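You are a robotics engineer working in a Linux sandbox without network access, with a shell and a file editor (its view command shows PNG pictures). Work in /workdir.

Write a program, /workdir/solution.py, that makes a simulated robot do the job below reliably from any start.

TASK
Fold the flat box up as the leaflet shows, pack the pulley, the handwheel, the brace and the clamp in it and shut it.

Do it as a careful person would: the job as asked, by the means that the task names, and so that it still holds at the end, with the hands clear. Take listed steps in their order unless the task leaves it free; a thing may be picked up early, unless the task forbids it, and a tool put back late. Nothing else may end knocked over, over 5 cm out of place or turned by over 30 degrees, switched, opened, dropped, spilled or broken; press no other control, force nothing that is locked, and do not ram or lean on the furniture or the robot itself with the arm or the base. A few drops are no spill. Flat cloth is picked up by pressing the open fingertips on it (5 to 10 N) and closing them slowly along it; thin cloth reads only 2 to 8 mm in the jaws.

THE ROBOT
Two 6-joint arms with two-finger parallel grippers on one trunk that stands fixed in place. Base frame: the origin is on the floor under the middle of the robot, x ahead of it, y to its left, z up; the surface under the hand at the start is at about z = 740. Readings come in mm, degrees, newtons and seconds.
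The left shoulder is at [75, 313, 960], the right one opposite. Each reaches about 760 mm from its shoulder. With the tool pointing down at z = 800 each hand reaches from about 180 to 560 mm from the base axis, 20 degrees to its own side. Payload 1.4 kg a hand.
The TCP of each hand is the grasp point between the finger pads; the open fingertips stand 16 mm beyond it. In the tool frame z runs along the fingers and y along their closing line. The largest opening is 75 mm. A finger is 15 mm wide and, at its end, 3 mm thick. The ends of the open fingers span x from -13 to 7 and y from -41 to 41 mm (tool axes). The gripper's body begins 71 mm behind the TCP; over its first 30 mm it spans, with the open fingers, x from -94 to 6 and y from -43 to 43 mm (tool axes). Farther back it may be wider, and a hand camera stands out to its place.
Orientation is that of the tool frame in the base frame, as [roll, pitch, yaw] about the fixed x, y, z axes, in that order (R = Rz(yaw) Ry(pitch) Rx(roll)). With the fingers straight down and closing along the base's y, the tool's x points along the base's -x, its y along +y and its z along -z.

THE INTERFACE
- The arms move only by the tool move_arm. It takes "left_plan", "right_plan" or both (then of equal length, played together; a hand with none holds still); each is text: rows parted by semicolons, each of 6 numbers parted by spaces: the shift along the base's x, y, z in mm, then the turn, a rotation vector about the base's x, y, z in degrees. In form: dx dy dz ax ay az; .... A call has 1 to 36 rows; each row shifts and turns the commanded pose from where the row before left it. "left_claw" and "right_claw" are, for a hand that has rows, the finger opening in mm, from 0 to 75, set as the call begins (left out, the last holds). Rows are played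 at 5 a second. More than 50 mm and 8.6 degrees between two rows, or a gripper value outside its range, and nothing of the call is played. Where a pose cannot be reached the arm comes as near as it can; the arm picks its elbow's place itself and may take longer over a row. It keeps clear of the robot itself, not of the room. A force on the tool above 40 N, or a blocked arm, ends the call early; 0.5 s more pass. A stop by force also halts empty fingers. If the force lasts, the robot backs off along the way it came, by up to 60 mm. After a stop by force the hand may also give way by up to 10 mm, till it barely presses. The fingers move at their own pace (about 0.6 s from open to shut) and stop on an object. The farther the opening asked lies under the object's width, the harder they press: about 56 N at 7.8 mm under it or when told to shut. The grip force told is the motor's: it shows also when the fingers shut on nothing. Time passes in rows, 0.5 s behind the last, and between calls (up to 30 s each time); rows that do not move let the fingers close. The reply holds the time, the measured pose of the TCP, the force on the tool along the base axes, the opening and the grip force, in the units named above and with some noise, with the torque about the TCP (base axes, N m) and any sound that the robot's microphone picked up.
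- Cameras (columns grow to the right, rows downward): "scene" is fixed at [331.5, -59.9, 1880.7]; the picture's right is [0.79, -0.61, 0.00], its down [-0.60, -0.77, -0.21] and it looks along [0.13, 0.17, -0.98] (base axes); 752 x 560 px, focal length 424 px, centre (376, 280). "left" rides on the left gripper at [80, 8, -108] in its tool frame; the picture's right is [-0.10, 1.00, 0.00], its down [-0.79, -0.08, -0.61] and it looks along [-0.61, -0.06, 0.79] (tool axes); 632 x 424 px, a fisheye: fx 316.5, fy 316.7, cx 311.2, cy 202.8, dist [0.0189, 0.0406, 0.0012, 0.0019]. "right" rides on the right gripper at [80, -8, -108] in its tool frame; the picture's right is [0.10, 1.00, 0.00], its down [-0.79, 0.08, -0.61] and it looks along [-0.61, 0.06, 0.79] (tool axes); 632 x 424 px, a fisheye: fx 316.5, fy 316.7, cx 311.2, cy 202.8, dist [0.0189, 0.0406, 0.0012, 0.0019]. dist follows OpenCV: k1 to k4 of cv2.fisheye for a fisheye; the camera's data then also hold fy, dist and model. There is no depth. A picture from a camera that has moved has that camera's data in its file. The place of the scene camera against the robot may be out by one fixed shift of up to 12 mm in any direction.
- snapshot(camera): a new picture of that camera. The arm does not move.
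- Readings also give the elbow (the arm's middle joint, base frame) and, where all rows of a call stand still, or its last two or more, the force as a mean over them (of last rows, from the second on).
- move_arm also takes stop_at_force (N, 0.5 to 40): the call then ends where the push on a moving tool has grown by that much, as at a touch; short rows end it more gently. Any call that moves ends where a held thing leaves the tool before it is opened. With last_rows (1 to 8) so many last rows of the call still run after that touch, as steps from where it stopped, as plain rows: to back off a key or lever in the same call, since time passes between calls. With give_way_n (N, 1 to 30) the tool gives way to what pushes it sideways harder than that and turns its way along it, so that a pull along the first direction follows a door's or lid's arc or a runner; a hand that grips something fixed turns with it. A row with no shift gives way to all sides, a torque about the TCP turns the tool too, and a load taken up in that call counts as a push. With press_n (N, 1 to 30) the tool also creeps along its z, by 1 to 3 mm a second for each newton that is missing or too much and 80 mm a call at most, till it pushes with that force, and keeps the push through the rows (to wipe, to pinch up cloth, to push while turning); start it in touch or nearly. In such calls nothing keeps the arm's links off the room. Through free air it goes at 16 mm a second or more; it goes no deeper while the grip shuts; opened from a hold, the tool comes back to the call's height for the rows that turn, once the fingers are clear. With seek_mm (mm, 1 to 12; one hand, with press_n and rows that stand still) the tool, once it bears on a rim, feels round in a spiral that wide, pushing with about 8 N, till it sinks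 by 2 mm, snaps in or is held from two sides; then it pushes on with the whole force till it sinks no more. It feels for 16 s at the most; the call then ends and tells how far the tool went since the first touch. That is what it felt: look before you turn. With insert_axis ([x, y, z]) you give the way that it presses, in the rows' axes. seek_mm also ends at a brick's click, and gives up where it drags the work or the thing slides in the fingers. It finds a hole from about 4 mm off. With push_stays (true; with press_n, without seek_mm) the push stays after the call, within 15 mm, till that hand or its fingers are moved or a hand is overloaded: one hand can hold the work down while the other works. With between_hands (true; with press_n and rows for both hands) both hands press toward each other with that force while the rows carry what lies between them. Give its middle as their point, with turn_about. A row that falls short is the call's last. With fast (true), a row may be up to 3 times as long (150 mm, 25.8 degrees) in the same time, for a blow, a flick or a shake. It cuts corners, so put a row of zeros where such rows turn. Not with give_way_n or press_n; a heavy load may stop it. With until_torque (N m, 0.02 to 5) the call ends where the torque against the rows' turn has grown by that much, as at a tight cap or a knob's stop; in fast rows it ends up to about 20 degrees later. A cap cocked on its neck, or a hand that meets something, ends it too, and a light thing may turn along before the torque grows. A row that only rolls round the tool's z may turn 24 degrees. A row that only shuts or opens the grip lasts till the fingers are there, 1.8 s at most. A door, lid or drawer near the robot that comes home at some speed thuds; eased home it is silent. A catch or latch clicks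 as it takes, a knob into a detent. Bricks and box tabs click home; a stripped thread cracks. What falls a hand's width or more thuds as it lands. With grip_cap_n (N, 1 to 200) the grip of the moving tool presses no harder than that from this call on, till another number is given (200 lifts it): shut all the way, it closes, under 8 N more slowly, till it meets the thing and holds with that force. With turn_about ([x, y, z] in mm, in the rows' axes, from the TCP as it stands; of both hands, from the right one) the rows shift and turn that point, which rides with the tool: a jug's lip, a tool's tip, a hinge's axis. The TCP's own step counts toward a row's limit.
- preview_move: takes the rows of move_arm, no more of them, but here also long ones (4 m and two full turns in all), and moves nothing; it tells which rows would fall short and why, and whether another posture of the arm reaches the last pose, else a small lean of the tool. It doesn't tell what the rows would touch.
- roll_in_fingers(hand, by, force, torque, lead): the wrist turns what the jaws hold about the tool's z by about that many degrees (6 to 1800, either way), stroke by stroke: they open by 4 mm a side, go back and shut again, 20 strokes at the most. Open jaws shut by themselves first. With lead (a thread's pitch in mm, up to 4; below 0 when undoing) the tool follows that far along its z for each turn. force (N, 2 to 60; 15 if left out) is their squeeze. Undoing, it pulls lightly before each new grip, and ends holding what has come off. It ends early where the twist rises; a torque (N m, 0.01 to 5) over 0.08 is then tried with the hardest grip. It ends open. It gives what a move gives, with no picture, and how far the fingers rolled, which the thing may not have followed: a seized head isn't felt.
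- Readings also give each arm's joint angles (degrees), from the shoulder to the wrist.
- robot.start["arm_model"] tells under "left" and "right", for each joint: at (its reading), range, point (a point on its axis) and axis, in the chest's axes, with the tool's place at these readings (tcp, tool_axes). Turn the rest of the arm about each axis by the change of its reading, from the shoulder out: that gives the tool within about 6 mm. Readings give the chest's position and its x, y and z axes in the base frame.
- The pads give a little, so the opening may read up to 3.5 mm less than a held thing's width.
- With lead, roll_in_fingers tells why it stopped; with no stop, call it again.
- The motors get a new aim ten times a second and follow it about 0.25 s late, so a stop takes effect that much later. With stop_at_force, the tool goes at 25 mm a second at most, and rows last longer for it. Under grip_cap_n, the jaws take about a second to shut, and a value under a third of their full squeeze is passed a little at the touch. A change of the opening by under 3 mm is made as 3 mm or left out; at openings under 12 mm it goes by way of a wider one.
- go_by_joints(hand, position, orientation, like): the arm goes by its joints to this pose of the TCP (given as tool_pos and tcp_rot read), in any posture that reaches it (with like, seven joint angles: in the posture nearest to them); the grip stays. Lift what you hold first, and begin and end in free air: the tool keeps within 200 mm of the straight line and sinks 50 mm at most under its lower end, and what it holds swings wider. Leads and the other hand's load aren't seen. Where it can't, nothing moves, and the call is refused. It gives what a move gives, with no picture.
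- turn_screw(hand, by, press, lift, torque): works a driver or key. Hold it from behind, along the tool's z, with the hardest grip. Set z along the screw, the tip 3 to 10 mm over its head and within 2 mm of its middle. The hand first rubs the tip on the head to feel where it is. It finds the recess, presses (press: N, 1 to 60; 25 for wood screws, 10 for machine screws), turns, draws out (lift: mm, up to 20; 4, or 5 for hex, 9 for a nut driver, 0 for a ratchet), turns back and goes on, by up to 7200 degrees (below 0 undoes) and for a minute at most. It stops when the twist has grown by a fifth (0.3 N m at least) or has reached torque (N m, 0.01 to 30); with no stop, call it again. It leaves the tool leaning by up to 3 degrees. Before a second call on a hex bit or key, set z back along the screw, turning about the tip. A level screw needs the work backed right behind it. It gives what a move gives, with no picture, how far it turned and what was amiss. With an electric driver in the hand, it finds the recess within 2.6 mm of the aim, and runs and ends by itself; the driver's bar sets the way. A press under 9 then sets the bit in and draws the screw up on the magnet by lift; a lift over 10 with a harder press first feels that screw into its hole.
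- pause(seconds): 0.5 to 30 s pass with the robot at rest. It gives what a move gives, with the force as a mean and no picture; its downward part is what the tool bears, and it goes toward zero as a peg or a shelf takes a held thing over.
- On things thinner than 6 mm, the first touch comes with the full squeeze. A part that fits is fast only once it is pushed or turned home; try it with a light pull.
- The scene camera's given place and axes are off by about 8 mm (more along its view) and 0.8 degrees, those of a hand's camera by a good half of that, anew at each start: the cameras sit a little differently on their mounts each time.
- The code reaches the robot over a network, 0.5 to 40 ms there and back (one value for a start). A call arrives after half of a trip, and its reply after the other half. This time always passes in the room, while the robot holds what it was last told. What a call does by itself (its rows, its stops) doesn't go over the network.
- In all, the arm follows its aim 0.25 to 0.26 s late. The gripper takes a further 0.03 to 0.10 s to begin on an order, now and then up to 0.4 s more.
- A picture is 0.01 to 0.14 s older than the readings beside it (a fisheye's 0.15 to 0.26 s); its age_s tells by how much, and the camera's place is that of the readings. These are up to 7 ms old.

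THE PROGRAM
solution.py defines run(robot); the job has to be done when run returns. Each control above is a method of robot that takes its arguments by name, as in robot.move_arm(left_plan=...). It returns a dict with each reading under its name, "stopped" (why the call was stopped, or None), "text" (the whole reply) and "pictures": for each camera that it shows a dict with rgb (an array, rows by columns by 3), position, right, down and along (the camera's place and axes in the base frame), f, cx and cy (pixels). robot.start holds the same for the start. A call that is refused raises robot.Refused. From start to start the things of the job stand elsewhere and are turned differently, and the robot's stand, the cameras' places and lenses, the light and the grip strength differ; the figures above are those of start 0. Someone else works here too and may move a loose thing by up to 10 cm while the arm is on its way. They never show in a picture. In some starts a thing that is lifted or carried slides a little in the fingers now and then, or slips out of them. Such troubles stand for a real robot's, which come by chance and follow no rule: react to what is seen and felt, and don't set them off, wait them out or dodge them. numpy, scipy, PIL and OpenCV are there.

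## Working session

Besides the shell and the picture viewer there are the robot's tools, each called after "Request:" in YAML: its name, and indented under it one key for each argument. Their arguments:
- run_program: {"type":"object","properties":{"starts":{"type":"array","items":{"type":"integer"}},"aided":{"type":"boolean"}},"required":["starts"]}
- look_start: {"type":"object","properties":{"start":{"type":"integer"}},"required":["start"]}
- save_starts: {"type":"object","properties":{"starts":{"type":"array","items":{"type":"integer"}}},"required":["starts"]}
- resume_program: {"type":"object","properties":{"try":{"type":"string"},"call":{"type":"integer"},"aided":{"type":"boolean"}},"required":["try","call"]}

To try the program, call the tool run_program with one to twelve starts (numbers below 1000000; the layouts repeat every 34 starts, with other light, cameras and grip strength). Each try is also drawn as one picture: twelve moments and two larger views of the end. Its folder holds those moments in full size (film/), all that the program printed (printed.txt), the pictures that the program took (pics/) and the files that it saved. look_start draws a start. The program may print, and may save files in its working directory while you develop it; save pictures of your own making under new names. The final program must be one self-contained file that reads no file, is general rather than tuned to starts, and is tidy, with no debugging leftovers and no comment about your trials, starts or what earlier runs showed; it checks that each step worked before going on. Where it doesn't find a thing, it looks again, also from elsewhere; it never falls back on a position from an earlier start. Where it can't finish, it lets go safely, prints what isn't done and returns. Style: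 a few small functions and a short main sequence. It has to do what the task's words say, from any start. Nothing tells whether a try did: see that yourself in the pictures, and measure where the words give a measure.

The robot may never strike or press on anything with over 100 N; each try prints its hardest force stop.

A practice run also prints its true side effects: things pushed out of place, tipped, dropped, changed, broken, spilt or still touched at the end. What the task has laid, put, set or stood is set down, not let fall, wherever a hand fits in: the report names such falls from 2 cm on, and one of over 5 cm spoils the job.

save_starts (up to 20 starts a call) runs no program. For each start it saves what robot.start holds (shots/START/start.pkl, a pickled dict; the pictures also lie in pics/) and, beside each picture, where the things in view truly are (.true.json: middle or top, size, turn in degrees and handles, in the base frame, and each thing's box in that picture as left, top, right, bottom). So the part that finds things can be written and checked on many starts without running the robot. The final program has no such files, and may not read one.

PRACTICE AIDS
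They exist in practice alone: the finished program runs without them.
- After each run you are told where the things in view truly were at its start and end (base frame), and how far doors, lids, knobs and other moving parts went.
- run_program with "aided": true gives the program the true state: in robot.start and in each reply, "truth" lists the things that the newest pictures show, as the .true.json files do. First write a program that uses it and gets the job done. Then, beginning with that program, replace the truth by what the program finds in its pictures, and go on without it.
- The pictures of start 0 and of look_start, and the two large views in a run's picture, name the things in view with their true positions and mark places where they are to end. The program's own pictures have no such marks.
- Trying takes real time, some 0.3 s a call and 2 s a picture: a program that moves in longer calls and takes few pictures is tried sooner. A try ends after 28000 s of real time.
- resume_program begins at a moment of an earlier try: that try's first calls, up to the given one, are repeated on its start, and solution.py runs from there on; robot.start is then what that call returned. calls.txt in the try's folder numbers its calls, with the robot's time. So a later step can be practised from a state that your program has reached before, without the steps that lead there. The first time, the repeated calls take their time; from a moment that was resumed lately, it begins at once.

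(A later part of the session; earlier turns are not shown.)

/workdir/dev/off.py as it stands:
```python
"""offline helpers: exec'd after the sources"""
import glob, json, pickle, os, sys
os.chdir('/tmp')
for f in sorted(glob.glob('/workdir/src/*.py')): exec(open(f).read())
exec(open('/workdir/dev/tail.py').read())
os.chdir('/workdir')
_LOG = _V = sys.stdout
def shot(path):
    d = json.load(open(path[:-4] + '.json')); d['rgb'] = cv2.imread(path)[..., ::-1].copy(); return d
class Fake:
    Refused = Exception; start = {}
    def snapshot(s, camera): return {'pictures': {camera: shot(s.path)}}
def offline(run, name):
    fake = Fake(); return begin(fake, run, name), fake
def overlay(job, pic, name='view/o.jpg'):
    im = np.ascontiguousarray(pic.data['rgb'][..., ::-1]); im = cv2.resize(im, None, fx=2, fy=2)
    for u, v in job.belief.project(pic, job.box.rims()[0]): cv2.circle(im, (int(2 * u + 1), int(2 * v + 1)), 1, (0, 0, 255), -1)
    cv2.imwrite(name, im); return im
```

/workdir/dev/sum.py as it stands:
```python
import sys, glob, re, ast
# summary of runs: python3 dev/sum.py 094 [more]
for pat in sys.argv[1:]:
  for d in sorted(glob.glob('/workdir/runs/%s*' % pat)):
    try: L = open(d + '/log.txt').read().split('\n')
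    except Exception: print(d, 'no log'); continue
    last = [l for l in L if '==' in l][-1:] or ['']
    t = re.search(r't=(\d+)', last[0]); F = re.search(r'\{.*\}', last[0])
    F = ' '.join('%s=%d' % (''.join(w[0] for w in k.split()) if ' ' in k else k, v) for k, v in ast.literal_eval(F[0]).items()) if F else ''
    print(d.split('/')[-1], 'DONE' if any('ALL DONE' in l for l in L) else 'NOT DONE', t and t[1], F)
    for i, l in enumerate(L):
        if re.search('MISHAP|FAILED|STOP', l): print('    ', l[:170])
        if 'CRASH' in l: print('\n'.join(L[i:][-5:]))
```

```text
truly, at the end (base frame, mm): flat box middle [358.0, -68.0, 741.0], turned 179.0 degrees; pulley middle [402.0, -99.0, 752.0], turned -137.0 degrees; flat box inside top [358.0, -69.0, 743.0], turned 179.0 degrees; handwheel middle [318.0, -94.0, 752.0], turned -91.0 degrees; brace middle [315.0, -49.0, 752.0], turned 179.0 degrees; clamp middle [400.0, -43.0, 752.0], turned -91.0 degrees; folded teal t-shirt middle [411.0, -691.0, 771.0], turned -89.0 degrees; folded teal t-shirt middle [419.0, -687.0, 750.0], turned -91.0 degrees; order tray middle [496.0, 284.0, 745.0], turned -48.0 degrees; fan carrier middle [586.0, 589.0, 764.0], turned 0.0 degrees; flat box right back ear middle [287.0, -147.0, 766.0], turned to 89.5 degrees (shut 90.0, open 0.0); flat box back wall middle [357.0, -153.0, 766.0], turned to 87.5 degrees (shut 90.0, open 0.0)
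truly, parts that move: flat box front wall turns from 90 (shut) to 0 (open) degrees: -0 at the start, -0.1 to 90.7 on the way, 89.4 at the end; flat box wall top turns from 90 (shut) to 0 (open) degrees: 0 at the start, -0.3 to 97.9 on the way, 90.6 at the end; flat box inner wall turns from 90 (shut) to 0 (open) degrees: 0 at the start, 0 to 108.8 on the way, 88.5 at the end; flat box right front ear turns from 90 (shut) to 0 (open) degrees: -0 at the start, -6.4 to 145.8 on the way, 89.6 at the end; flat box right side turns from 90 (shut) to 0 (open) degrees: -0 at the start, -0 to 137.6 on the way, 89.7 at the end; flat box left front ear turns from 90 (shut) to 0 (open) degrees: -0 at the start, -4.7 to 145.7 on the way, 89.6 at the end; flat box left side turns from 90 (shut) to 0 (open) degrees: -0 at the start, -0 to 136.8 on the way, 89.6 at the end; flat box back wall turns from 90 (shut) to 0 (open) degrees: 0 at the start, -0.4 to 90.5 on the way, 87.5 at the end

start 247: the program ran to its end; ended at 1240 s after 533 calls; force stops 0; side effects: none; picture: runs/115_start247/film.png
truly, at the start (base frame, mm): flat box middle [413.0, -262.0, 741.0], turned -170.0 degrees; pulley middle [440.0, -6.0, 753.0], turned 12.0 degrees; flat box inside top [413.0, -264.0, 743.0], turned -170.0 degrees; handwheel middle [517.0, 11.0, 753.0], turned 22.0 degrees; brace middle [424.0, 70.0, 753.0], turned 4.0 degrees; clamp middle [500.0, 87.0, 753.0], turned 37.0 degrees; flat box front wall middle [395.0, -156.0, 741.0], turned to -0.0 degrees (shut 90.0, open 0.0); flat box wall top middle [390.0, -129.0, 741.0], turned to -0.0 degrees (shut 90.0, open 0.0); flat box right front ear middle [276.0, -174.0, 741.0], turned to -0.0 degrees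 (shut 90.0, open 0.0); flat box inner wall middle [386.0, -102.0, 741.0], turned to 0.0 degrees (shut 90.0, open 0.0); flat box right side middle [294.0, -283.0, 741.0], turned to 0.0 degrees (shut 90.0, open 0.0); fan carrier middle [536.0, 439.0, 764.0], turned 0.0 degrees; flat box left front ear middle [513.0, -134.0, 741.0], turned to -0.0 degrees (shut 90.0, open 0.0); flat box left side middle [532.0, -242.0, 741.0], turned to 0.0 degrees (shut 90.0, open 0.0); flat box back wall middle [431.0, -369.0, 741.0], turned to -0.0 degrees (shut 90.0, open 0.0); flat box right back ear middle [312.0, -389.0, 741.0], turned to 0.0 degrees (shut 90.0, open 0.0)
truly, at the end (base frame, mm): flat box middle [361.0, -149.0, 741.0], turned 178.0 degrees; pulley middle [403.0, -183.0, 752.0], turned -18.0 degrees; flat box inside top [361.0, -150.0, 743.0], turned 178.0 degrees; handwheel middle [321.0, -180.0, 752.0], turned -13.0 degrees; brace middle [318.0, -128.0, 752.0], turned -92.0 degrees; clamp middle [403.0, -124.0, 752.0], turned -71.0 degrees; flat box right back ear middle [288.0, -227.0, 766.0], turned to 89.5 degrees (shut 90.0, open 0.0); fan carrier middle [536.0, 439.0, 764.0], turned 0.0 degrees; flat box back wall middle [358.0, -233.0, 766.0], turned to 88.8 degrees (shut 90.0, open 0.0); flat box right lid wing middle [269.0, -149.0, 768.0], turned to 89.8 degrees (shut 90.0, open 0.0); folded teal t-shirt middle [361.0, -841.0, 771.0], turned -89.0 degrees; flat box lid middle [361.0, -155.0, 786.0], turned to 93.6 degrees (shut 90.0, open 0.0); flat box right side middle [264.0, -145.0, 766.0], turned to 89.5 degrees (shut 90.0, open 0.0); folded teal t-shirt middle [369.0, -837.0, 750.0], turned -91.0 degrees; flat box left lid wing middle [452.0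, -156.0, 768.0], turned to 90.8 degrees (shut 90.0, open 0.0); flat box left side middle [457.0, -152.0, 766.0], turned to 89.5 degrees (shut 90.0, open 0.0)
truly, parts that move: flat box front wall turns from 90 (shut) to 0 (open) degrees: -0 at the start, -1.1 to 90.7 on the way, 89.4 at the end; flat box wall top turns from 90 (shut) to 0 (open) degrees: -0 at the start, -0.2 to 97.4 on the way, 90.9 at the end; flat box right front ear turns from 90 (shut) to 0 (open) degrees: -0 at the start, -25 to 146 on the way, 89.6 at the end; flat box inner wall turns from 90 (shut) to 0 (open) degrees: 0 at the start, 0 to 110.4 on the way, 88.2 at the end; flat box right side turns from 90 (shut) to 0 (open) degrees: 0 at the start, 0 to 145.7 on the way, 89.5 at the end; flat box left front ear turns from 90 (shut) to 0 (open) degrees: -0 at the start, -4.5 to 145.4 on the way, 89.6 at the end; flat box left side turns from 90 (shut) to 0 (open) degrees: 0 at the start, 0 to 136.7 on the way, 89.5 at the end; flat box back wall turns from 90 (shut) to 0 (open) degrees: -0 at the start, -1.1 to 90.5 on the way, 88.8 at the end
calibrate left: the right hand does not get through
calibrate left: the box is not as expected
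```

```bash
cd /workdir; python3 dev/sum.py 115 | cut -c1-200; sed -n '1,200p' runs/115_start222/moves.txt | cut -c1-190 | grep -v "bite\|push_over\| push \|let_go" | tail -90
```

```text
115_start208 DONE 1505 front=89 rim=90 inner=89 back=88 lid=95 flap=85 ns=90 fs=90 nw=90 fw=90 nfe=90 ffe=90 nbe=90 fbe=90
     401 roll_front STOP stopped in row 3 (left hand): the held thing left the tool; the comman 
115_start211 DONE 1224 front=89 rim=89 inner=90 back=89 lid=94 flap=86 ns=90 fs=90 nw=90 fw=91 nfe=90 ffe=90 nbe=90 fbe=90
115_start222 NOT DONE 398 fs=78
     28 MISHAP calibrate left the box has been moved  [ 314.4 -305.4 -153.7]
     142 MISHAP fold side near side the box is not as expected  [ 116. -328.    7.]
     154 MISHAP fold side near side the box is not to be seen  [ 116. -328.    7.]
     165 MISHAP fold side near side the box is not to be seen  [ 116. -328.    7.]
     176 MISHAP fold side near side the box is not to be seen  [ 116. -328.    7.]
     187 MISHAP fold side near side the box is not to be seen  [ 117. -328.    7.]
     187 FAILED the box is not to be seen
115_start223 DONE 1227 front=89 rim=91 inner=88 back=88 lid=95 flap=85 ns=90 fs=90 nw=90 fw=91 nfe=90 ffe=90 nbe=90 fbe=89
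115_start224 DONE 1277 front=89 rim=87 inner=92 back=88 lid=95 flap=85 ns=90 fs=90 nw=90 fw=90 nfe=90 ffe=90 nbe=90 fbe=90
     272 roll_front STOP stopped in row 2 (left hand): the held thing left the tool; the comman 
     436 MISHAP pack brace the brace has gone  [ 344.  -79. -179.]
115_start247 DONE 1236 front=89 rim=91 inner=88 back=89 lid=94 flap=86 ns=90 fs=90 nw=90 fw=91 nfe=90 ffe=90 nbe=90 fbe=90
     20 stroke STOP  ["right hand out of reach, approached as far as the arm can: row 33 (row 33: the arm would meet the robot's body"]
     21 stroke STOP  ["right hand out of reach, approached as far as the arm can: row 1 (row 1: the arm would meet the robot's body; "]
     22 drag STOP  ["right hand out of reach, approached as far as the arm can: row 1 (row 1: the arm would meet the robot's body; "]
     23 drag STOP  ["right hand out of reach, approached as far as the arm can: row 1 (row 1: the arm would meet the robot's body; "]
     23 MISHAP calibrate left the right hand does not get through  [ 254.  -276.  -164.9]
     44 MISHAP calibrate left the box is not as expected  [ 231.  -268.3 -164.9]
     52 stroke STOP  ["left hand out of reach, approached as far as the arm can: row 32 (row 32: the arm would meet the robot's body;"]
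     293 roll_front STOP stopped in row 3 (left hand): the held thing left the tool; the comman 
115_start261 DONE 1249 front=89 rim=90 inner=89 back=88 lid=95 flap=85 ns=90 fs=90 nw=90 fw=91 nfe=90 ffe=90 nbe=89 fbe=89
115_start263 DONE 1201 front=89 rim=89 inner=90 back=88 lid=95 flap=85 ns=90 fs=90 nw=90 fw=90 nfe=90 ffe=90 nbe=90 fbe=90
115_start265 DONE 1208 front=89 rim=91 inner=88 back=88 lid=95 flap=85 ns=90 fs=90 nw=90 fw=90 nfe=90 ffe=90 nbe=89 fbe=90
     436 MISHAP pack clamp the clamp has gone  [ 369.  -81. -179.]
115_start266 DONE 1173 front=89 rim=88 inner=91 back=88 lid=94 flap=86 ns=90 fs=90 nw=90 fw=91 nfe=90 ffe=90 nbe=89 fbe=89
     264 roll_front STOP stopped in row 2 (left hand): the held thing left the tool; the comman 
115_start268 DONE 1156 front=89 rim=90 inner=90 back=88 lid=95 flap=85 ns=90 fs=90 nw=90 fw=90 nfe=90 ffe=90 nbe=89 fbe=89
115_start269 DONE 1160 front=89 rim=88 inner=91 back=88 lid=95 flap=85 ns=90 fs=90 nw=90 fw=90 nfe=90 ffe=90 nbe=89 fbe=89
     253 roll_front STOP stopped in row 2 (left hand): the held thing left the tool; the comman 
72 calibrate l [ -21 -193  151] F [ 2 -2  0] w 74.8 g 0   
74 look left [ 350.3 -294.5  174.2] err [-1.7 -0.5 -0.8] 
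75 calibrate l [111 -95 151] F [0 2 1] w 74.8 g 0   
77 look left [ 350.7 -294.8  174.2] err [-1.6 -0.9 -0.6] 
77 == calibrate left t=165 [ 352.3 -293.9  174.8] {}
77 choose fold_side r [12, 20, 18, 1] 17
77 choose pin l [0, 0] 54
78 pin l [ 38 -75  61] F [ 1  0 -1] w 74.8 g 0   
80 look left 1.00/0.5 [ 350.7 -294.9  174.3] err [-1.7 -1.1 -0.7] 
81 pin l [ 43 -68  -7] F [  0   2 -26] w 74.6 g 0   
82 fold_side r [-118   44   32] F [ 0 -1  0] w 75.0 g 0   
84 look right 0.99/0.5 [ 349.7 -296.   174.1] err [-3.1 -0.2 -0.8] 
85 feel r [-116   46    9] F [ 3 -2 -7] w 74.9 g 0   
86 feel r [-116   46    8] F [ 3 -4 -9] w 74.9 g 0   
86 level 1.8
87 fold_side r [-117   43   21] F [-6  1 -2] w 75.0 g 0   
111 unpin l [ 38 -85  82] F [ 4 -5  2] w 74.8 g 0   
112 unpin l [ 183 -785  183] F [0 0 0] w 74.8 g 0   
113 measure_fold r [ 18 134 128] F [2 0 0] w 0.0 g 38   
115 look right 1.00/0.5 [ 348.6 -301.5  174.6] err [-3.6 -3.5 -0.2] 
115 far side 82 truly 81.2
115 == fold side far side t=258 [ 352.2 -298.   174.8] {'far side': 81}
115 slide [ 348.6 -301.5  174.6] [ 342.  -371.2] [ 412 -296  180] [ 352.2 -298.   174.8]
116 stroke r [-2 34 36] F [-1 -1 -2] w 65.7 g 0   
118 look right 0.99/0.5 [ 348.4 -301.2  174.7] err [-3.8 -3.2 -0.1] 
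119 stroke r [ 0 35  8] F [ 0 -1 -2] w 65.7 g 0   
120 stroke r [-68  23   4] F [  5  -1 -10] w 65.7 g 0   
120 
121 stroke r [-63  23  58] F [0 0 1] w 65.7 g 0   
122 drag r [  6 -50 125] F [1 0 0] w 65.7 g 0   
124 look right 0.97/0.5 [ 406.7 -295.   173.3] err [-3.5 -1.6 -0.3] 
124 slide [ 406.7 -295.   173.3] [ 398.6 -364.5] [ 412 -296  180] [ 410.2 -293.4  173.7]
125 stroke r [ 0 35 39] F [ 1  1 -1] w 65.7 g 0   
127 look right 0.97/0.5 [ 405.9 -295.5  173.2] err [-4.3 -2.1 -0.5] 
128 stroke r [-1 35  8] F [1 0 0] w 65.7 g 0   
129 stroke r [145  54   4] F [-3  0 -7] w 65.7 g 0   
129 
130 stroke r [140  52  62] F [1 1 2] w 65.7 g 0   
131 drag r [ -8 -52 128] F [1 0 0] w 65.7 g 0   
133 look right 0.79/None [ 268.7 -302.7  173.9] err [-6.3 -1.7 -0.7] 
133 slide [ 268.7 -302.7  173.9] [ 261.2 -372.3] [ 412 -296  180] [ 275.  -301.   174.6]
134 stroke r [-2 34 39] F [ 0  0 -1] w 65.7 g 0   
136 look right 0.88/0.5 [ 268.4 -303.1  173.9] err [-6.6 -2.1 -0.7] 
137 stroke r [ 0 34  8] F [-1  0 -2] w 65.7 g 0   
138 stroke r [23 40  4] F [ -3   1 -11] w 65.7 g 0   
138 
139 stroke r [21 37 61] F [ 0 -1  3] w 65.7 g 0   {'far side': 78}
140 drag r [ -4 -53 128] F [3 0 0] w 65.7 g 0  ['heard: thud'] 
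142 look right 0.00/3 [ 248.4 -303.1  173.9] err [132.4  24.9 166.9] {'far side': (81, 78)}
142 MISHAP fold side near side the box is not as expected  [ 116. -328.    7.]
143 withdraw r [ -5 -52 198] F [-1  0  1] w 74.8 g 0   
144 withdraw r [-18 190 187] F [ 0 -1 -1] w 74.8 g 0   
145 search scene 0.1
146 lookouts r [   4 -434  248] F [0 0 2] w 74.8 g 0   
148 search right 0.07
149 lookouts r [-105 -197  248] F [1 1 0] w 74.8 g 0   
151 search right 0.07
152 lookouts r [-282 -514  247] F [1 1 0] w 74.8 g 0   
154 search right 0.09
154 MISHAP fold side near side the box is not to be seen  [ 116. -328.    7.]
155 withdraw r [ 142 -180  187] F [ 1  0 -1] w 74.8 g 0   
156 search scene 0.1
157 lookouts r [   6 -435  246] F [ 0 -1  1] w 74.8 g 0   
159 search right 0.07
160 lookouts r [-113 -199  245] F [0 0 0] w 74.8 g 0   
162 search right 0.08
163 lookouts r [-245 -526  244] F [-2 -2 -1] w 74.8 g 0   
165 search right 0.09
165 MISHAP fold side near side the box is not to be seen  [ 116. -328.    7.]
166 withdraw r [ 148 -184  188] F [-1 -1 -1] w 74.8 g 0   
167 search scene 0.1
168 lookouts r [ -20 -430  246] F [-1  0  1] w 74.8 g 0   
170 search right 0.07
171 lookouts r [-103 -203  247] F [ 1  4 -1] w 74.8 g 0   
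173 search right 0.08
174 lookouts r [-250 -526  245] F [-2 -2 -1] w 74.8 g 0   
176 search right 0.09
176 MISHAP fold side near side the box is not to be seen  [ 116. -328.    7.]
177 withdraw r [ 135 -189  186] F [ 0  1 -1] w 74.8 g 0   
178 search scene 0.1
179 lookouts r [   6 -435  246] F [1 0 0] w 74.8 g 0   
181 search right 0.07
182 lookouts r [-104 -199  247] F [ 0  0 -1] w 74.8 g 0   
184 search right 0.08
185 lookouts r [-244 -531  243] F [ 0 -2  0] w 74.8 g 0   
187 search right 0.09
187 MISHAP fold side near side the box is not to be seen  [ 117. -328.    7.]
187 FAILED the box is not to be seen
187 == failed t=398 [ 117. -328.    7.] {'far side': 78}
188 withdraw r [ 136 -190  188] F [0 1 0] w 74.8 g 0   
```

View /workdir/runs/115_start222/film.png

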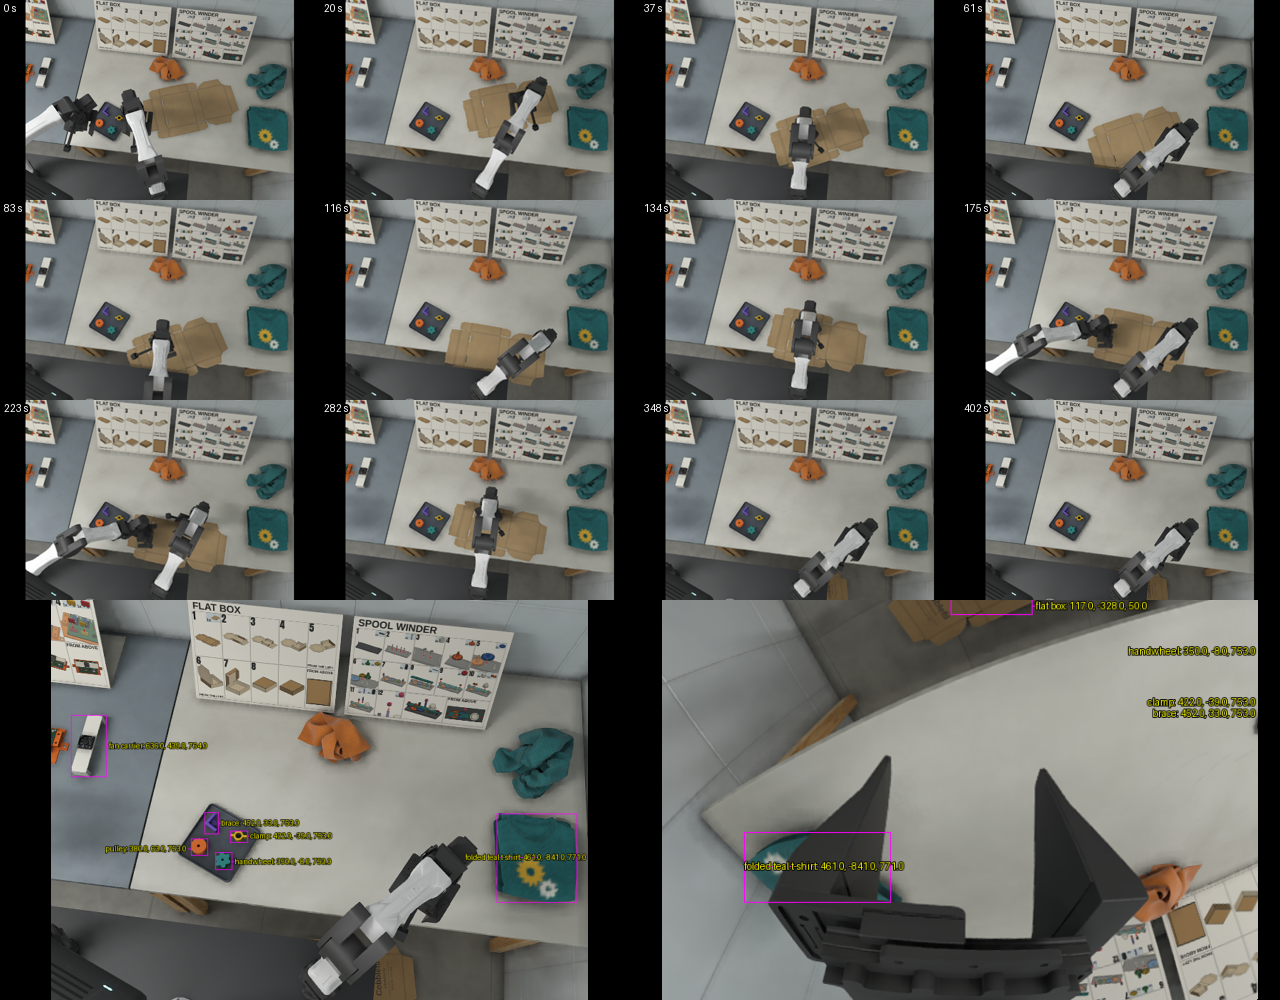

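```bash
cd /workdir && sed -n '1,75p' runs/115_start222/moves.txt | cut -c1-170 | grep -v "^[0-9]* $"; echo; sed -n '1,85p' runs/115_start247/moves.txt | cut -c1-150 | grep -v "^[0-9]* $"
```

```text
1 lookouts r [ 249 -499  182] F [-1  2 -1] w 75.0 g 0   
2 lookouts l [248 499 185] F [ 1 -1  0] w 75.0 g 0   
3 search scene 1.07
3 look scene 1.00/0.5 [ 519.2 -343.8  199.3] err [ 2.2 10.1 -0.1] 
4 calibrate r [ 74  23 155] F [-3  2  0] w 75.0 g 0   
6 look right [ 508.7 -357.9  198.9] err [-8.3 -3.9 -0.5] 
7 calibrate r [ 38 -12 150] F [ 1 -1 -1] w 75.0 g 0   
9 look right [ 508.3 -357.   199.1] err [-8.7 -3.  -0.3] 
10 calibrate r [ 91  69 149] F [ 1 -1  1] w 75.0 g 0   
12 look right [ 508.6 -357.9  199.2] err [-8.4 -3.9 -0.2] 
13 survey r [298  42 185] F [ 1 -3  0] w 75.0 g 0   
15 edge 240.0 parts [389.9   7.1]
15 == survey t=23 [ 517.  -354.  -160.5] {}
15 == pull clear t=23 [ 517.  -354.  -160.5] {}
15 slide [ 508.6 -357.5  199.1] [ 531.6 -423.6] [ 345 -296  180] [ 517.  -354.  -160.5]
16 stroke r [-1 34 41] F [ 1  0 -1] w 66.0 g 0   
18 look right 0.99/0.5 [ 509.  -357.9  199.1] err [-8.  -3.9 -0.3] 
19 stroke r [ 0 36  8] F [-2  2 -1] w 66.0 g 0   
20 stroke r [179 -96   3] F [ 5 -1 -8] w 66.0 g 1   
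21 stroke r [ 205 -118    3] F [ 2 -2 -8] w 66.0 g 0   
22 stroke r [ 201 -117   61] F [1 0 2] w 66.0 g 0   
23 drag r [ -5 -50 128] F [ 1 -1  0] w 66.0 g 0   
25 look right 0.87/0.5 [ 283.8 -271.2  206.6] err [-30.6  34.2   0.3] 
25 slide [ 283.8 -271.2  206.6] [ 315.2 -333.8] [ 345 -296  180] [ 314.4 -305.4 -153.7]
26 stroke r [-3 36 39] F [-3  1  0] w 66.0 g 0   
28 look right 0.90/None [ 302.6 -306.4  205.9] err [-11.8  -1.   -0.4] 
28 MISHAP calibrate left the box has been moved  [ 314.4 -305.4 -153.7]
29 withdraw r [ -1  -2 107] F [ 2 -1  0] w 75.0 g 0   
30 withdraw r [137 142 184] F [0 1 0] w 75.0 g 0   
31 search scene 0.66
32 lookouts r [-18 -88 245] F [-1 -1  0] w 75.0 g 0   
34 search right 0.9
34 look right 1.00/0.5 [ 304.7 -307.5  206.1] err [-9.7 -2.1 -0.1] 
34 slide [ 304.7 -307.5  206.1] [ 335.5 -370.4] [ 345 -296  180] [ 314.4 -305.4 -153.7]
35 stroke r [ 1 35 37] F [-3  2 -2] w 66.0 g 0   
37 look right 0.97/0.5 [ 305.7 -306.9  206.2] err [-8.7 -1.5 -0.1] 
38 stroke r [ 0 36  8] F [ 0  1 -1] w 66.0 g 0   
39 stroke r [63  7  5] F [ 1  0 -6] w 65.9 g 0   
40 stroke r [55 10 62] F [ 2 -1  2] w 66.0 g 0   
41 drag r [ -8 -47 127] F [ 0 -1  0] w 66.0 g 0   
43 look right 1.00/0.5 [ 242.8 -310.7  206.1] err [-9.2 -0.7 -0.4] 
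43 slide [ 242.8 -310.7  206.1] [ 273.6 -373.6] [ 345 -296  180] [ 252.  -310.  -153.6]
44 spin r [ 79 166 186] F [0 2 0] w 66.0 g 0   
44 choose spin l ['left', 30] 11
44 choose spin r ['right', -12] 23
45 stroke l [-21 -51  40] F [ 0 -3 -1] w 0.0 g 37   
46 stroke r [ 20 192  39] F [0 1 0] w 0.0 g 41   
48 look right 1.00/0.5 [ 244.  -311.5  206.1] err [-7.8 -1.6 -0.2] 
49 stroke l [-21 -49  11] F [ 0  5 -4] w 0.0 g 37   
50 stroke r [ 22 190   9] F [-1  1  0] w 0.0 g 41   
51 stroke l [-94   4   9] F [ 1 -3 -9] w 0.0 g 37   
51 stroke r [ 94 142   6] F [-1  3 -8] w 0.0 g 41   
52 stroke l [-90 -13  51] F [ 0 -8  2] w 0.0 g 37   
52 stroke r [ 87 154  58] F [ 0 -1  2] w 0.0 g 41   
53 spin l [-356 -742  166] F [ 2  0 -1] w 0.0 g 37   
54 lookouts r [ 75 173 179] F [0 1 1] w 0.0 g 41   
55 search scene 0.59
56 lookouts r [-15 -75 242] F [0 0 0] w 75.0 g 0   
58 search right 0.62
58 look right 0.97/0.5 [ 263.1 -298.1  177.2] err [-10.1  -3.1   0.1] 
58 slide [ 263.1 -298.1  177.2] [ 259.7 -368. ] [ 345 -296  180] [ 273.2 -295.   177.1]
59 stroke r [-1 37 37] F [-1  0  0] w 66.0 g 0   
61 look right 0.96/0.5 [ 263.5 -297.8  177.1] err [-9.7 -2.8 -0. ] 
62 stroke r [ 0 36  7] F [ 0 -1 -2] w 66.0 g 0   
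63 stroke r [-85  31   3] F [ 2 -1 -9] w 65.8 g 0   
64 stroke r [-81  31  59] F [1 0 2] w 66.0 g 0   
65 drag r [  3 -50 127] F [ 0 -1  1] w 66.0 g 0   
67 look right 1.00/0.5 [ 345.8 -293.8  174.7] err [-6.6 -0.  -0.2] 
67 slide [ 345.8 -293.8  174.7] [ 339.4 -363.5] [ 345 -296  180] [ 352.4 -293.8  174.9]
68 calibrate_left r [ 85 208 187] F [-1  1  1] w 66.0 g 0   
69 calibrate l [  64 -172  154] F [-3  3  0] w 74.8 g 0   

1 lookouts r [ 251 -500  184] F [-1  2  0] w 75.1 g 0   
2 lookouts l [248 498 182] F [-1 -1  1] w 75.1 g 0   
3 search scene 1.15
3 look scene 0.99/0.5 [ 413.3 -255.5  189.5] err [ 0.3  6.5 -0.5] 
4 calibrate r [ 89  49 151] F [-1  1  0] w 75.1 g 0   
6 look right [ 413.3 -263.8  189.2] err [ 0.3 -1.4 -0.6] 
7 calibrate r [ 16 -19 150] F [-1  1  0] w 75.1 g 0   
9 look right [ 413.2 -263.9  189.2] err [ 0.2 -1.5 -0.6] 
10 calibrate r [ 57 141 149] F [2 0 0] w 75.1 g 0   
12 look right [ 414.  -264.1  189.2] err [ 1.  -1.7 -0.5] 
13 survey r [201 209 184] F [ 1 -1 -1] w 75.1 g 0   
15 edge 200.0 parts [468.   33.3]
15 == survey t=27 [ 413. -262. -170.] {}
15 == pull clear t=27 [ 413. -262. -170.] {}
15 slide [ 413.7 -263.8  189.2] [ 424.9 -332.9] [ 345 -268  180] [ 413. -262. -170.]
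16 stroke r [-1 36 39] F [ 0  1 -1] w 66.1 g 0   
18 look right 0.95/0.5 [ 414.2 -263.8  189.1] err [ 1.2 -1.4 -0.6] 
19 stroke r [ 0 35  9] F [-2  0 -2] w 66.1 g 0   
20 stroke r [185   9   3] F [ 5 -1 -9] w 66.1 g 0  ["right hand out of reach, approached as far as the arm can: row 33 (row 33: the arm would meet the
21 stroke r [205   6   8] F [ 1 -1  1] w 66.1 g 0  ["right hand out of reach, approached as far as the arm can: row 1 (row 1: the arm would meet the r
22 drag r [29 35 19] F [0 0 1] w 66.1 g 0  ["right hand out of reach, approached as far as the arm can: row 1 (row 1: the arm would meet the robot's b
23 drag r [30 35 26] F [1 0 1] w 66.1 g 0  ["right hand out of reach, approached as far as the arm can: row 1 (row 1: the arm would meet the robot's b
23 MISHAP calibrate left the right hand does not get through  [ 254.  -276.  -164.9]
24 withdraw r [24 34 98] F [1 1 3] w 75.1 g 0   
25 withdraw r [ 21 235 189] F [ 0 -1 -1] w 75.1 g 0   
26 search scene 0.82
26 look scene 0.92/0.5 [ 254.8 -275.7  194.8] err [ 0.8  0.3 -0.3] 
26 slide [ 254.8 -275.7  194.8] [ 272.7 -343.4] [ 345 -268  180] [ 254.  -276.  -164.9]
27 stroke r [ 0 37 40] F [-1  0 -1] w 66.1 g 0   
29 look right 0.95/0.5 [ 254.7 -276.8  195. ] err [ 0.7 -0.8 -0.2] 
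30 stroke r [ 0 35  9] F [ 1 -2 -1] w 66.1 g 0   
31 stroke r [ 13 -15   4] F [ 0  2 -4] w 65.8 g 0   
32 stroke r [ 10 -11  61] F [ 1 -1  2] w 66.1 g 0   
33 drag r [ -3 -45 126] F [-1  0  1] w 66.1 g 0   
35 look right 0.62/None [ 232.  -233.6  194.1] err [ 1.6  1.1 -0.7] 
35 slide [ 232.  -233.6  194.1] [ 249.1 -301.4] [ 345 -268  180] [ 230.4 -234.7 -165.2]
36 stroke r [-3 36 38] F [-1  0  0] w 66.1 g 0   
38 look right 0.84/0.5 [ 230.5 -235.2  194.1] err [ 0.1 -0.6 -0.6] 
39 stroke r [-5 35  9] F [ 0  0 -2] w 66.1 g 0   
40 stroke r [ 4 72  4] F [  1  -4 -14] w 65.8 g 0   
41 stroke r [ 3 75 62] F [1 0 0] w 66.1 g 0   
42 drag r [  2 -48 128] F [2 0 1] w 66.1 g 0   
44 look right 0.48/3 [ 230.6 -275.2  194.1] err [-0.4 -6.9 -1. ] 
44 MISHAP calibrate left the box is not as expected  [ 231.  -268.3 -164.9]
45 withdraw r [  2 -47 197] F [1 0 2] w 75.1 g 0   
46 withdraw r [ 36 226 185] F [-1  0  1] w 75.1 g 0   
47 search scene 0.74
48 lookouts r [-73 -38 244] F [0 0 1] w 75.1 g 0   
50 search right 0.52
50 look right 1.00/0.5 [ 232.  -269.4  195. ] err [ 1.  -1.  -0.2] 
50 slide [ 232.  -269.4  195. ] [ 250.2 -337. ] [ 345 -268  180] [ 231.  -268.4 -164.8]
51 spin r [ 45 233 187] F [-1  1  0] w 75.1 g 0   
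51 choose spin l ['left', 20] 9
51 choose spin r ['right', -12] 19
52 stroke l [-13 -51  58] F [ 0  0 -1] w 0.0 g 45  ["left hand out of reach, approached as far as the arm can: row 32 (row 32: the arm would meet the 
53 stroke l [ -9 -53  38] F [ 0  5 -1] w 0.0 g 45   
54 stroke r [ 13 192  37] F [ 1 -1 -2] w 0.0 g 42   
56 look right 0.95/0.5 [ 230.5 -270.3  195. ] err [-0.5 -2.  -0.1] 
57 stroke l [-11 -52  11] F [ 0 -4 -6] w 0.0 g 45   
58 stroke r [ 12 189   8] F [ 0  0 -2] w 0.0 g 42   
59 stroke l [-61 -29  10] F [ 1 -6 -8] w 0.0 g 44   
59 stroke r [ 68 165   6] F [ 0 -1 -9] w 0.0 g 42   
60 stroke l [-59 -39  58] F [0 0 1] w 0.0 g 45   
60 stroke r [ 61 175  58] F [1 0 2] w 0.0 g 42   
61 spin l [-216 -748  174] F [-1  0  1] w 0.0 g 45   
62 lookouts r [ 34 236 178] F [ 1 -2 -1] w 0.0 g 41   
63 search scene 0.75
64 lookouts r [-50 -43 242] F [-1 -1  1] w 75.1 g 0   
66 search right 0.52
66 look right 0.98/0.5 [ 242.2 -264.6  180.1] err [ 0.3 -0.6 -0.6] 
66 slide [ 242.2 -264.6  180.1] [ 242.3 -334.6] [ 345 -268  180] [ 241.9 -264.  -179.3]
67 stroke r [-2 32 40] F [ 0  0 -2] w 66.1 g 0   
69 look right 0.91/0.5 [ 241.8 -265.3  180.2] err [ 0.  -1.3 -0.4] 
70 stroke r [ 0 33  8] F [0 1 0] w 66.1 g 0   
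71 stroke r [-103   38    3] F [  1   1 -10] w 65.8 g 0   
72 stroke r [-102   38   60] F [1 0 2] w 66.1 g 0   
73 drag r [  1 -50 127] F [1 0 1] w 66.1 g 0   
75 look right 0.78/None [ 334.1 -269.7  176.4] err [-1.1 -0.5 -0.4] 
75 slide [ 334.1 -269.7  176.4] [ 329.8 -339.5] [ 345 -268  180] [ 335.2 -269.2  176.8]
76 calibrate_left r [ 72 238 184] F [-1  1  0] w 66.1 g 0   
```

```bash
cd /workdir && cat dev/places.py; echo ------; cat dev/dry.py; grep -h " slide " runs/115_start208/moves.txt | cut -c1-120; grep "==" runs/115_start208/log.txt | cut -c1-60
```

```text
import sys; sys.argv=sys.argv[:1]
exec(open('/workdir/dev/dry.py').read())
for s in range(34):
    print('%2d'%s,'edge',int(LAY[s][0]),'tray',np.mean(list(LAY[s][1].values()),0).round().astype(int),' | '.join('%s %d %d'%(k[0],*place_of(globals()[k],s)[:2]) for k in ('FIRST','INSIDE','EARS','LEFT','TURNED')))
------
"""dry run: least leeway per step; python3 dev/dry.py 'layouts' 'step regex' [offsets]"""
exec(open('/workdir/dev/off.py').read())
import copy
trace = trace_look = trace_move = lambda *a: 0
chosen = []
def trace_choice(job, hand, best):
    name = sys._getframe(2).f_code.co_name
    if name != 'view': chosen.append((name, brief(best[1])))
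need = lambda *a: 0
LAY = pickle.load(open('/workdir/dev/layouts.pkl', 'rb'))
class Dry(Job):
    def note(self, hand, pose):
        f = sys._getframe(2)
        while f.f_code.co_name in ('move', 'fly', 'hover', 'home', 'approach', '<listcomp>'): f = f.f_back
        m = leeway(hand, *pose); k = (f.f_code.co_name, hand[0])
        if m < self.notes.get(k, (99,))[0]:
            q, mi = ik(hand, *pose); why = 'body' if mi > m + 1e-6 else 'far' if min((q - LOW).min(), (HIGH - q).min()) > mi + 1e-6 else 'q%d' % (np.minimum(q - LOW, HIGH - q).argmin() + 1)
            self.notes[k] = m, why, f.f_lineno
        self.aim[hand] = pose
    def move(self, hand, touches, claw=None, cap=200, step=10, turn=8, hold=0, other=None):
        for t in touches: self.note(hand, self.command(hand, t))
        for t in other or []: self.note(OTHER[hand], self.command(OTHER[hand], t))
        if claw is not None: self.now[hand + '_gripper_width'] = max(claw, 3)
        return True
    def fly(self, hand, pose, claw=None, height=120): self.note(hand, pose)
    def home(self, *a): pass
    def reading(self, hand): return self.aim[hand]
    def look(self, *a): pass
    def wait(self, s): pass
    def feel(self, *a): return 0
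    def grip(self, hand): return 5
    def push(self, hand): return np.array([0, 0, -21.])
def dry(state, layout):
    job = offline('105_start37', state)[0]; job.__class__ = Dry; job.belief.x[17:] = 0; job.notes = {}
    job.edge, job.parts, job.room = LAY[layout]; job.places = {}
    job.robot.changes = lambda: ''; chosen.clear()
    return job
NAMES = [title(*s[1:]) for s in STEPS]
def fold_side_once(job, name):
    global measure_fold
    measure_fold0 = measure_fold
    def measure_fold(job, name, *a): job.belief.expect({name: 82}, 1); measure_fold0(job, name, *a)
    fold_side(job, name); measure_fold = measure_fold0
def lay_only(job, part):
    for turn in (0, 40, 80): 
        take, lay, w = plan_grip(job, part, Sighting(1, part, job.parts[part], turn)); job.move('left', [take, take.by(55 * Z)]); set_down(job, lay)
def shut_once(job): look_at_lid(job); tuck_in(job); press_lid(job)
lookouts0 = lookouts
def show(job, limit): return ' '.join('%s/%s %d%s' % (*k, v[0], v[1]) for k, v in job.notes.items() if v[0] < limit)
def place_of(place, layout):
    i = [s[0] for s in STEPS].index(place); return free_pose(dry(NAMES[i - 1], layout), place)
def step_at(i, layout, pose, folds={}):
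    place, step, *what = STEPS[i]
    job = dry(NAMES[i - 1], layout); job.belief.x[PLACE] = pose; job.belief.expect(folds, 1)
    {'fold_side': fold_side_once, 'pack': lay_only, 'shut': shut_once}.get(step.__name__, step)(job, *what)
    return job
if __name__ == '__main__' and len(sys.argv) > 2:
    offs = eval(sys.argv[3]) if len(sys.argv) > 3 else [(0, 0, 0)]
    for layout in eval(sys.argv[1]):
        P = {p: place_of(p, layout) for p in {s[0] for s in STEPS} if p}
        print('layout', layout)
        for i, (place, step, *what) in enumerate(STEPS):
            if i < 3 or step is check_packing or not re.search(sys.argv[2], NAMES[i]): continue
            for off in offs:
                job = step_at(i, layout, P[place] + off)
                if show(job, 2): print('   ', NAMES[i], (P[place] + off).round().astype(int), show(job, 2))
                if STEPS[i - 1][0] != place and i > 4:
                    job = dry(NAMES[i - 1], layout); job.belief.x[PLACE] = P[STEPS[i - 1][0]] + off
                    carry(job, 'left' if job.box.fold['inner'] > 80 else 'right', P[place])
                    if show(job, 2) or chosen[0][1][0] < 1: print('    carry before', NAMES[i], (P[STEPS[i - 1][0]] + off).round().astype(int), P[place].round().astype(int), show(job, 2), chosen[0])
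27 slide [ 370.2 -308.3  340.5] [ 393.6 -242.3] [ 345 -200  180] [ 367.8 -307.1  -19.3]
36 slide [ 291.9 -346.1  340.2] [ 315.6 -280.2] [ 345 -200  180] [ 290.6 -344.8  -19.8]
48 slide [ 223.2 -296.   291. ] [ 288.6 -271. ] [ 345 -200  180] [ 221.3 -294.3  -68.8]
57 slide [ 240.6 -328.9  292.1] [ 305.5 -302.6] [ 345 -200  180] [ 239.6 -327.2  -67.7]
69 slide [ 234.9 -246.2  229.4] [ 288.  -291.8] [ 345 -200  180] [ 233. -245. -130.]
78 slide [ 253.6 -246.3  228.9] [ 306.4 -292.3] [ 345 -200  180] [ 250.2 -246.  -130.8]
90 slide [ 269.4 -211.4  186. ] [ 276.8 -281. ] [ 345 -200  180] [ 267. -208. -174.]
101 slide [ 278.2 -210.4  179.2] [ 277.2 -280.4] [ 345 -200  180] [ 276. -208.  180.]
110 slide [ 333.1 -200.   180.2] [ 333.3 -270. ] [ 345 -200  180] [ 330.4 -200.  -179.5]
121 slide l [  80 -695  185] F [ 2  2 -1] w 74.8 g 0   
121 slide [ 328.9 -200.5  180.6] [ 329.7 -270.5] [ 345 -200  180] [ 330. -200. -179.]
130 slide [ 344.7 -199.9  180.8] [ 345.7 -269.9] [ 345 -200  180] [ 346.8 -199.6 -179.2]
233 slide [ 342.4 -214.1  178. ] [ 340. -284.] [ 410 -200  180] [ 343.2 -212.2  177.9]
242 slide [ 400.8 -197.5  178.7] [ 399.2 -267.5] [ 410 -200  180] [ 400.6 -200.8  178.4]
15 == survey t=26 [ 480. -304.  -19.] {}
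27 == pull clear t=48 [ 367.8 -307.1  -19.3] {}
120 == calibrate left t=274 [ 330.4 -200.1 -179.6] {}
233 == fold side far side t=539 [ 343.2 -212.2  177.9] {'far
279 == fold side near side t=657 [ 403.8 -203.   178.7] {'ne
305 == fold ear far front ear t=736 [ 368.8 -225.   180. ] {
321 == fold ear near front ear t=792 [ 368.6 -225.4  179.7] 
337 == fold ear far back ear t=850 [ 370.2 -230.4  179.8] {'
353 == fold ear near back ear t=903 [ 371.4 -236.   179.5] {
374 == raise front t=961 [ 371. -238.  179.] {'front': 50, '
420 == roll front t=1042 [ 361.2  -78.8 -179.2] {'front': 89
441 == raise lid t=1096 [ 361.  -80. -179.] {'front': 89, 'r
469 == fold wing far wing t=1163 [462. -79. 131.] {'front': 
487 == fold wing near wing t=1215 [463. -78. 131.] {'front':
516 == fold flap t=1278 [360.7 -79.  179.9] {'front': 89, 'r
519 == press rim t=1287 [360.8 -79.  180. ] {'front': 89, 'r
537 == pack pulley t=1315 [360.8 -79.  180. ] {'front': 89, 
555 == pack handwheel t=1341 [360.8 -79.  180. ] {'front': 8
573 == pack brace t=1366 [360.7 -79.  179.9] {'front': 89, '
591 == pack clamp t=1391 [360.7 -79.  179.9] {'front': 89, '
603 == check packing t=1403 [360.7 -79.  179.9] {'front': 89
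640 == shut t=1505 [361. -72. 179.] {'front': 89, 'rim': 90,
```

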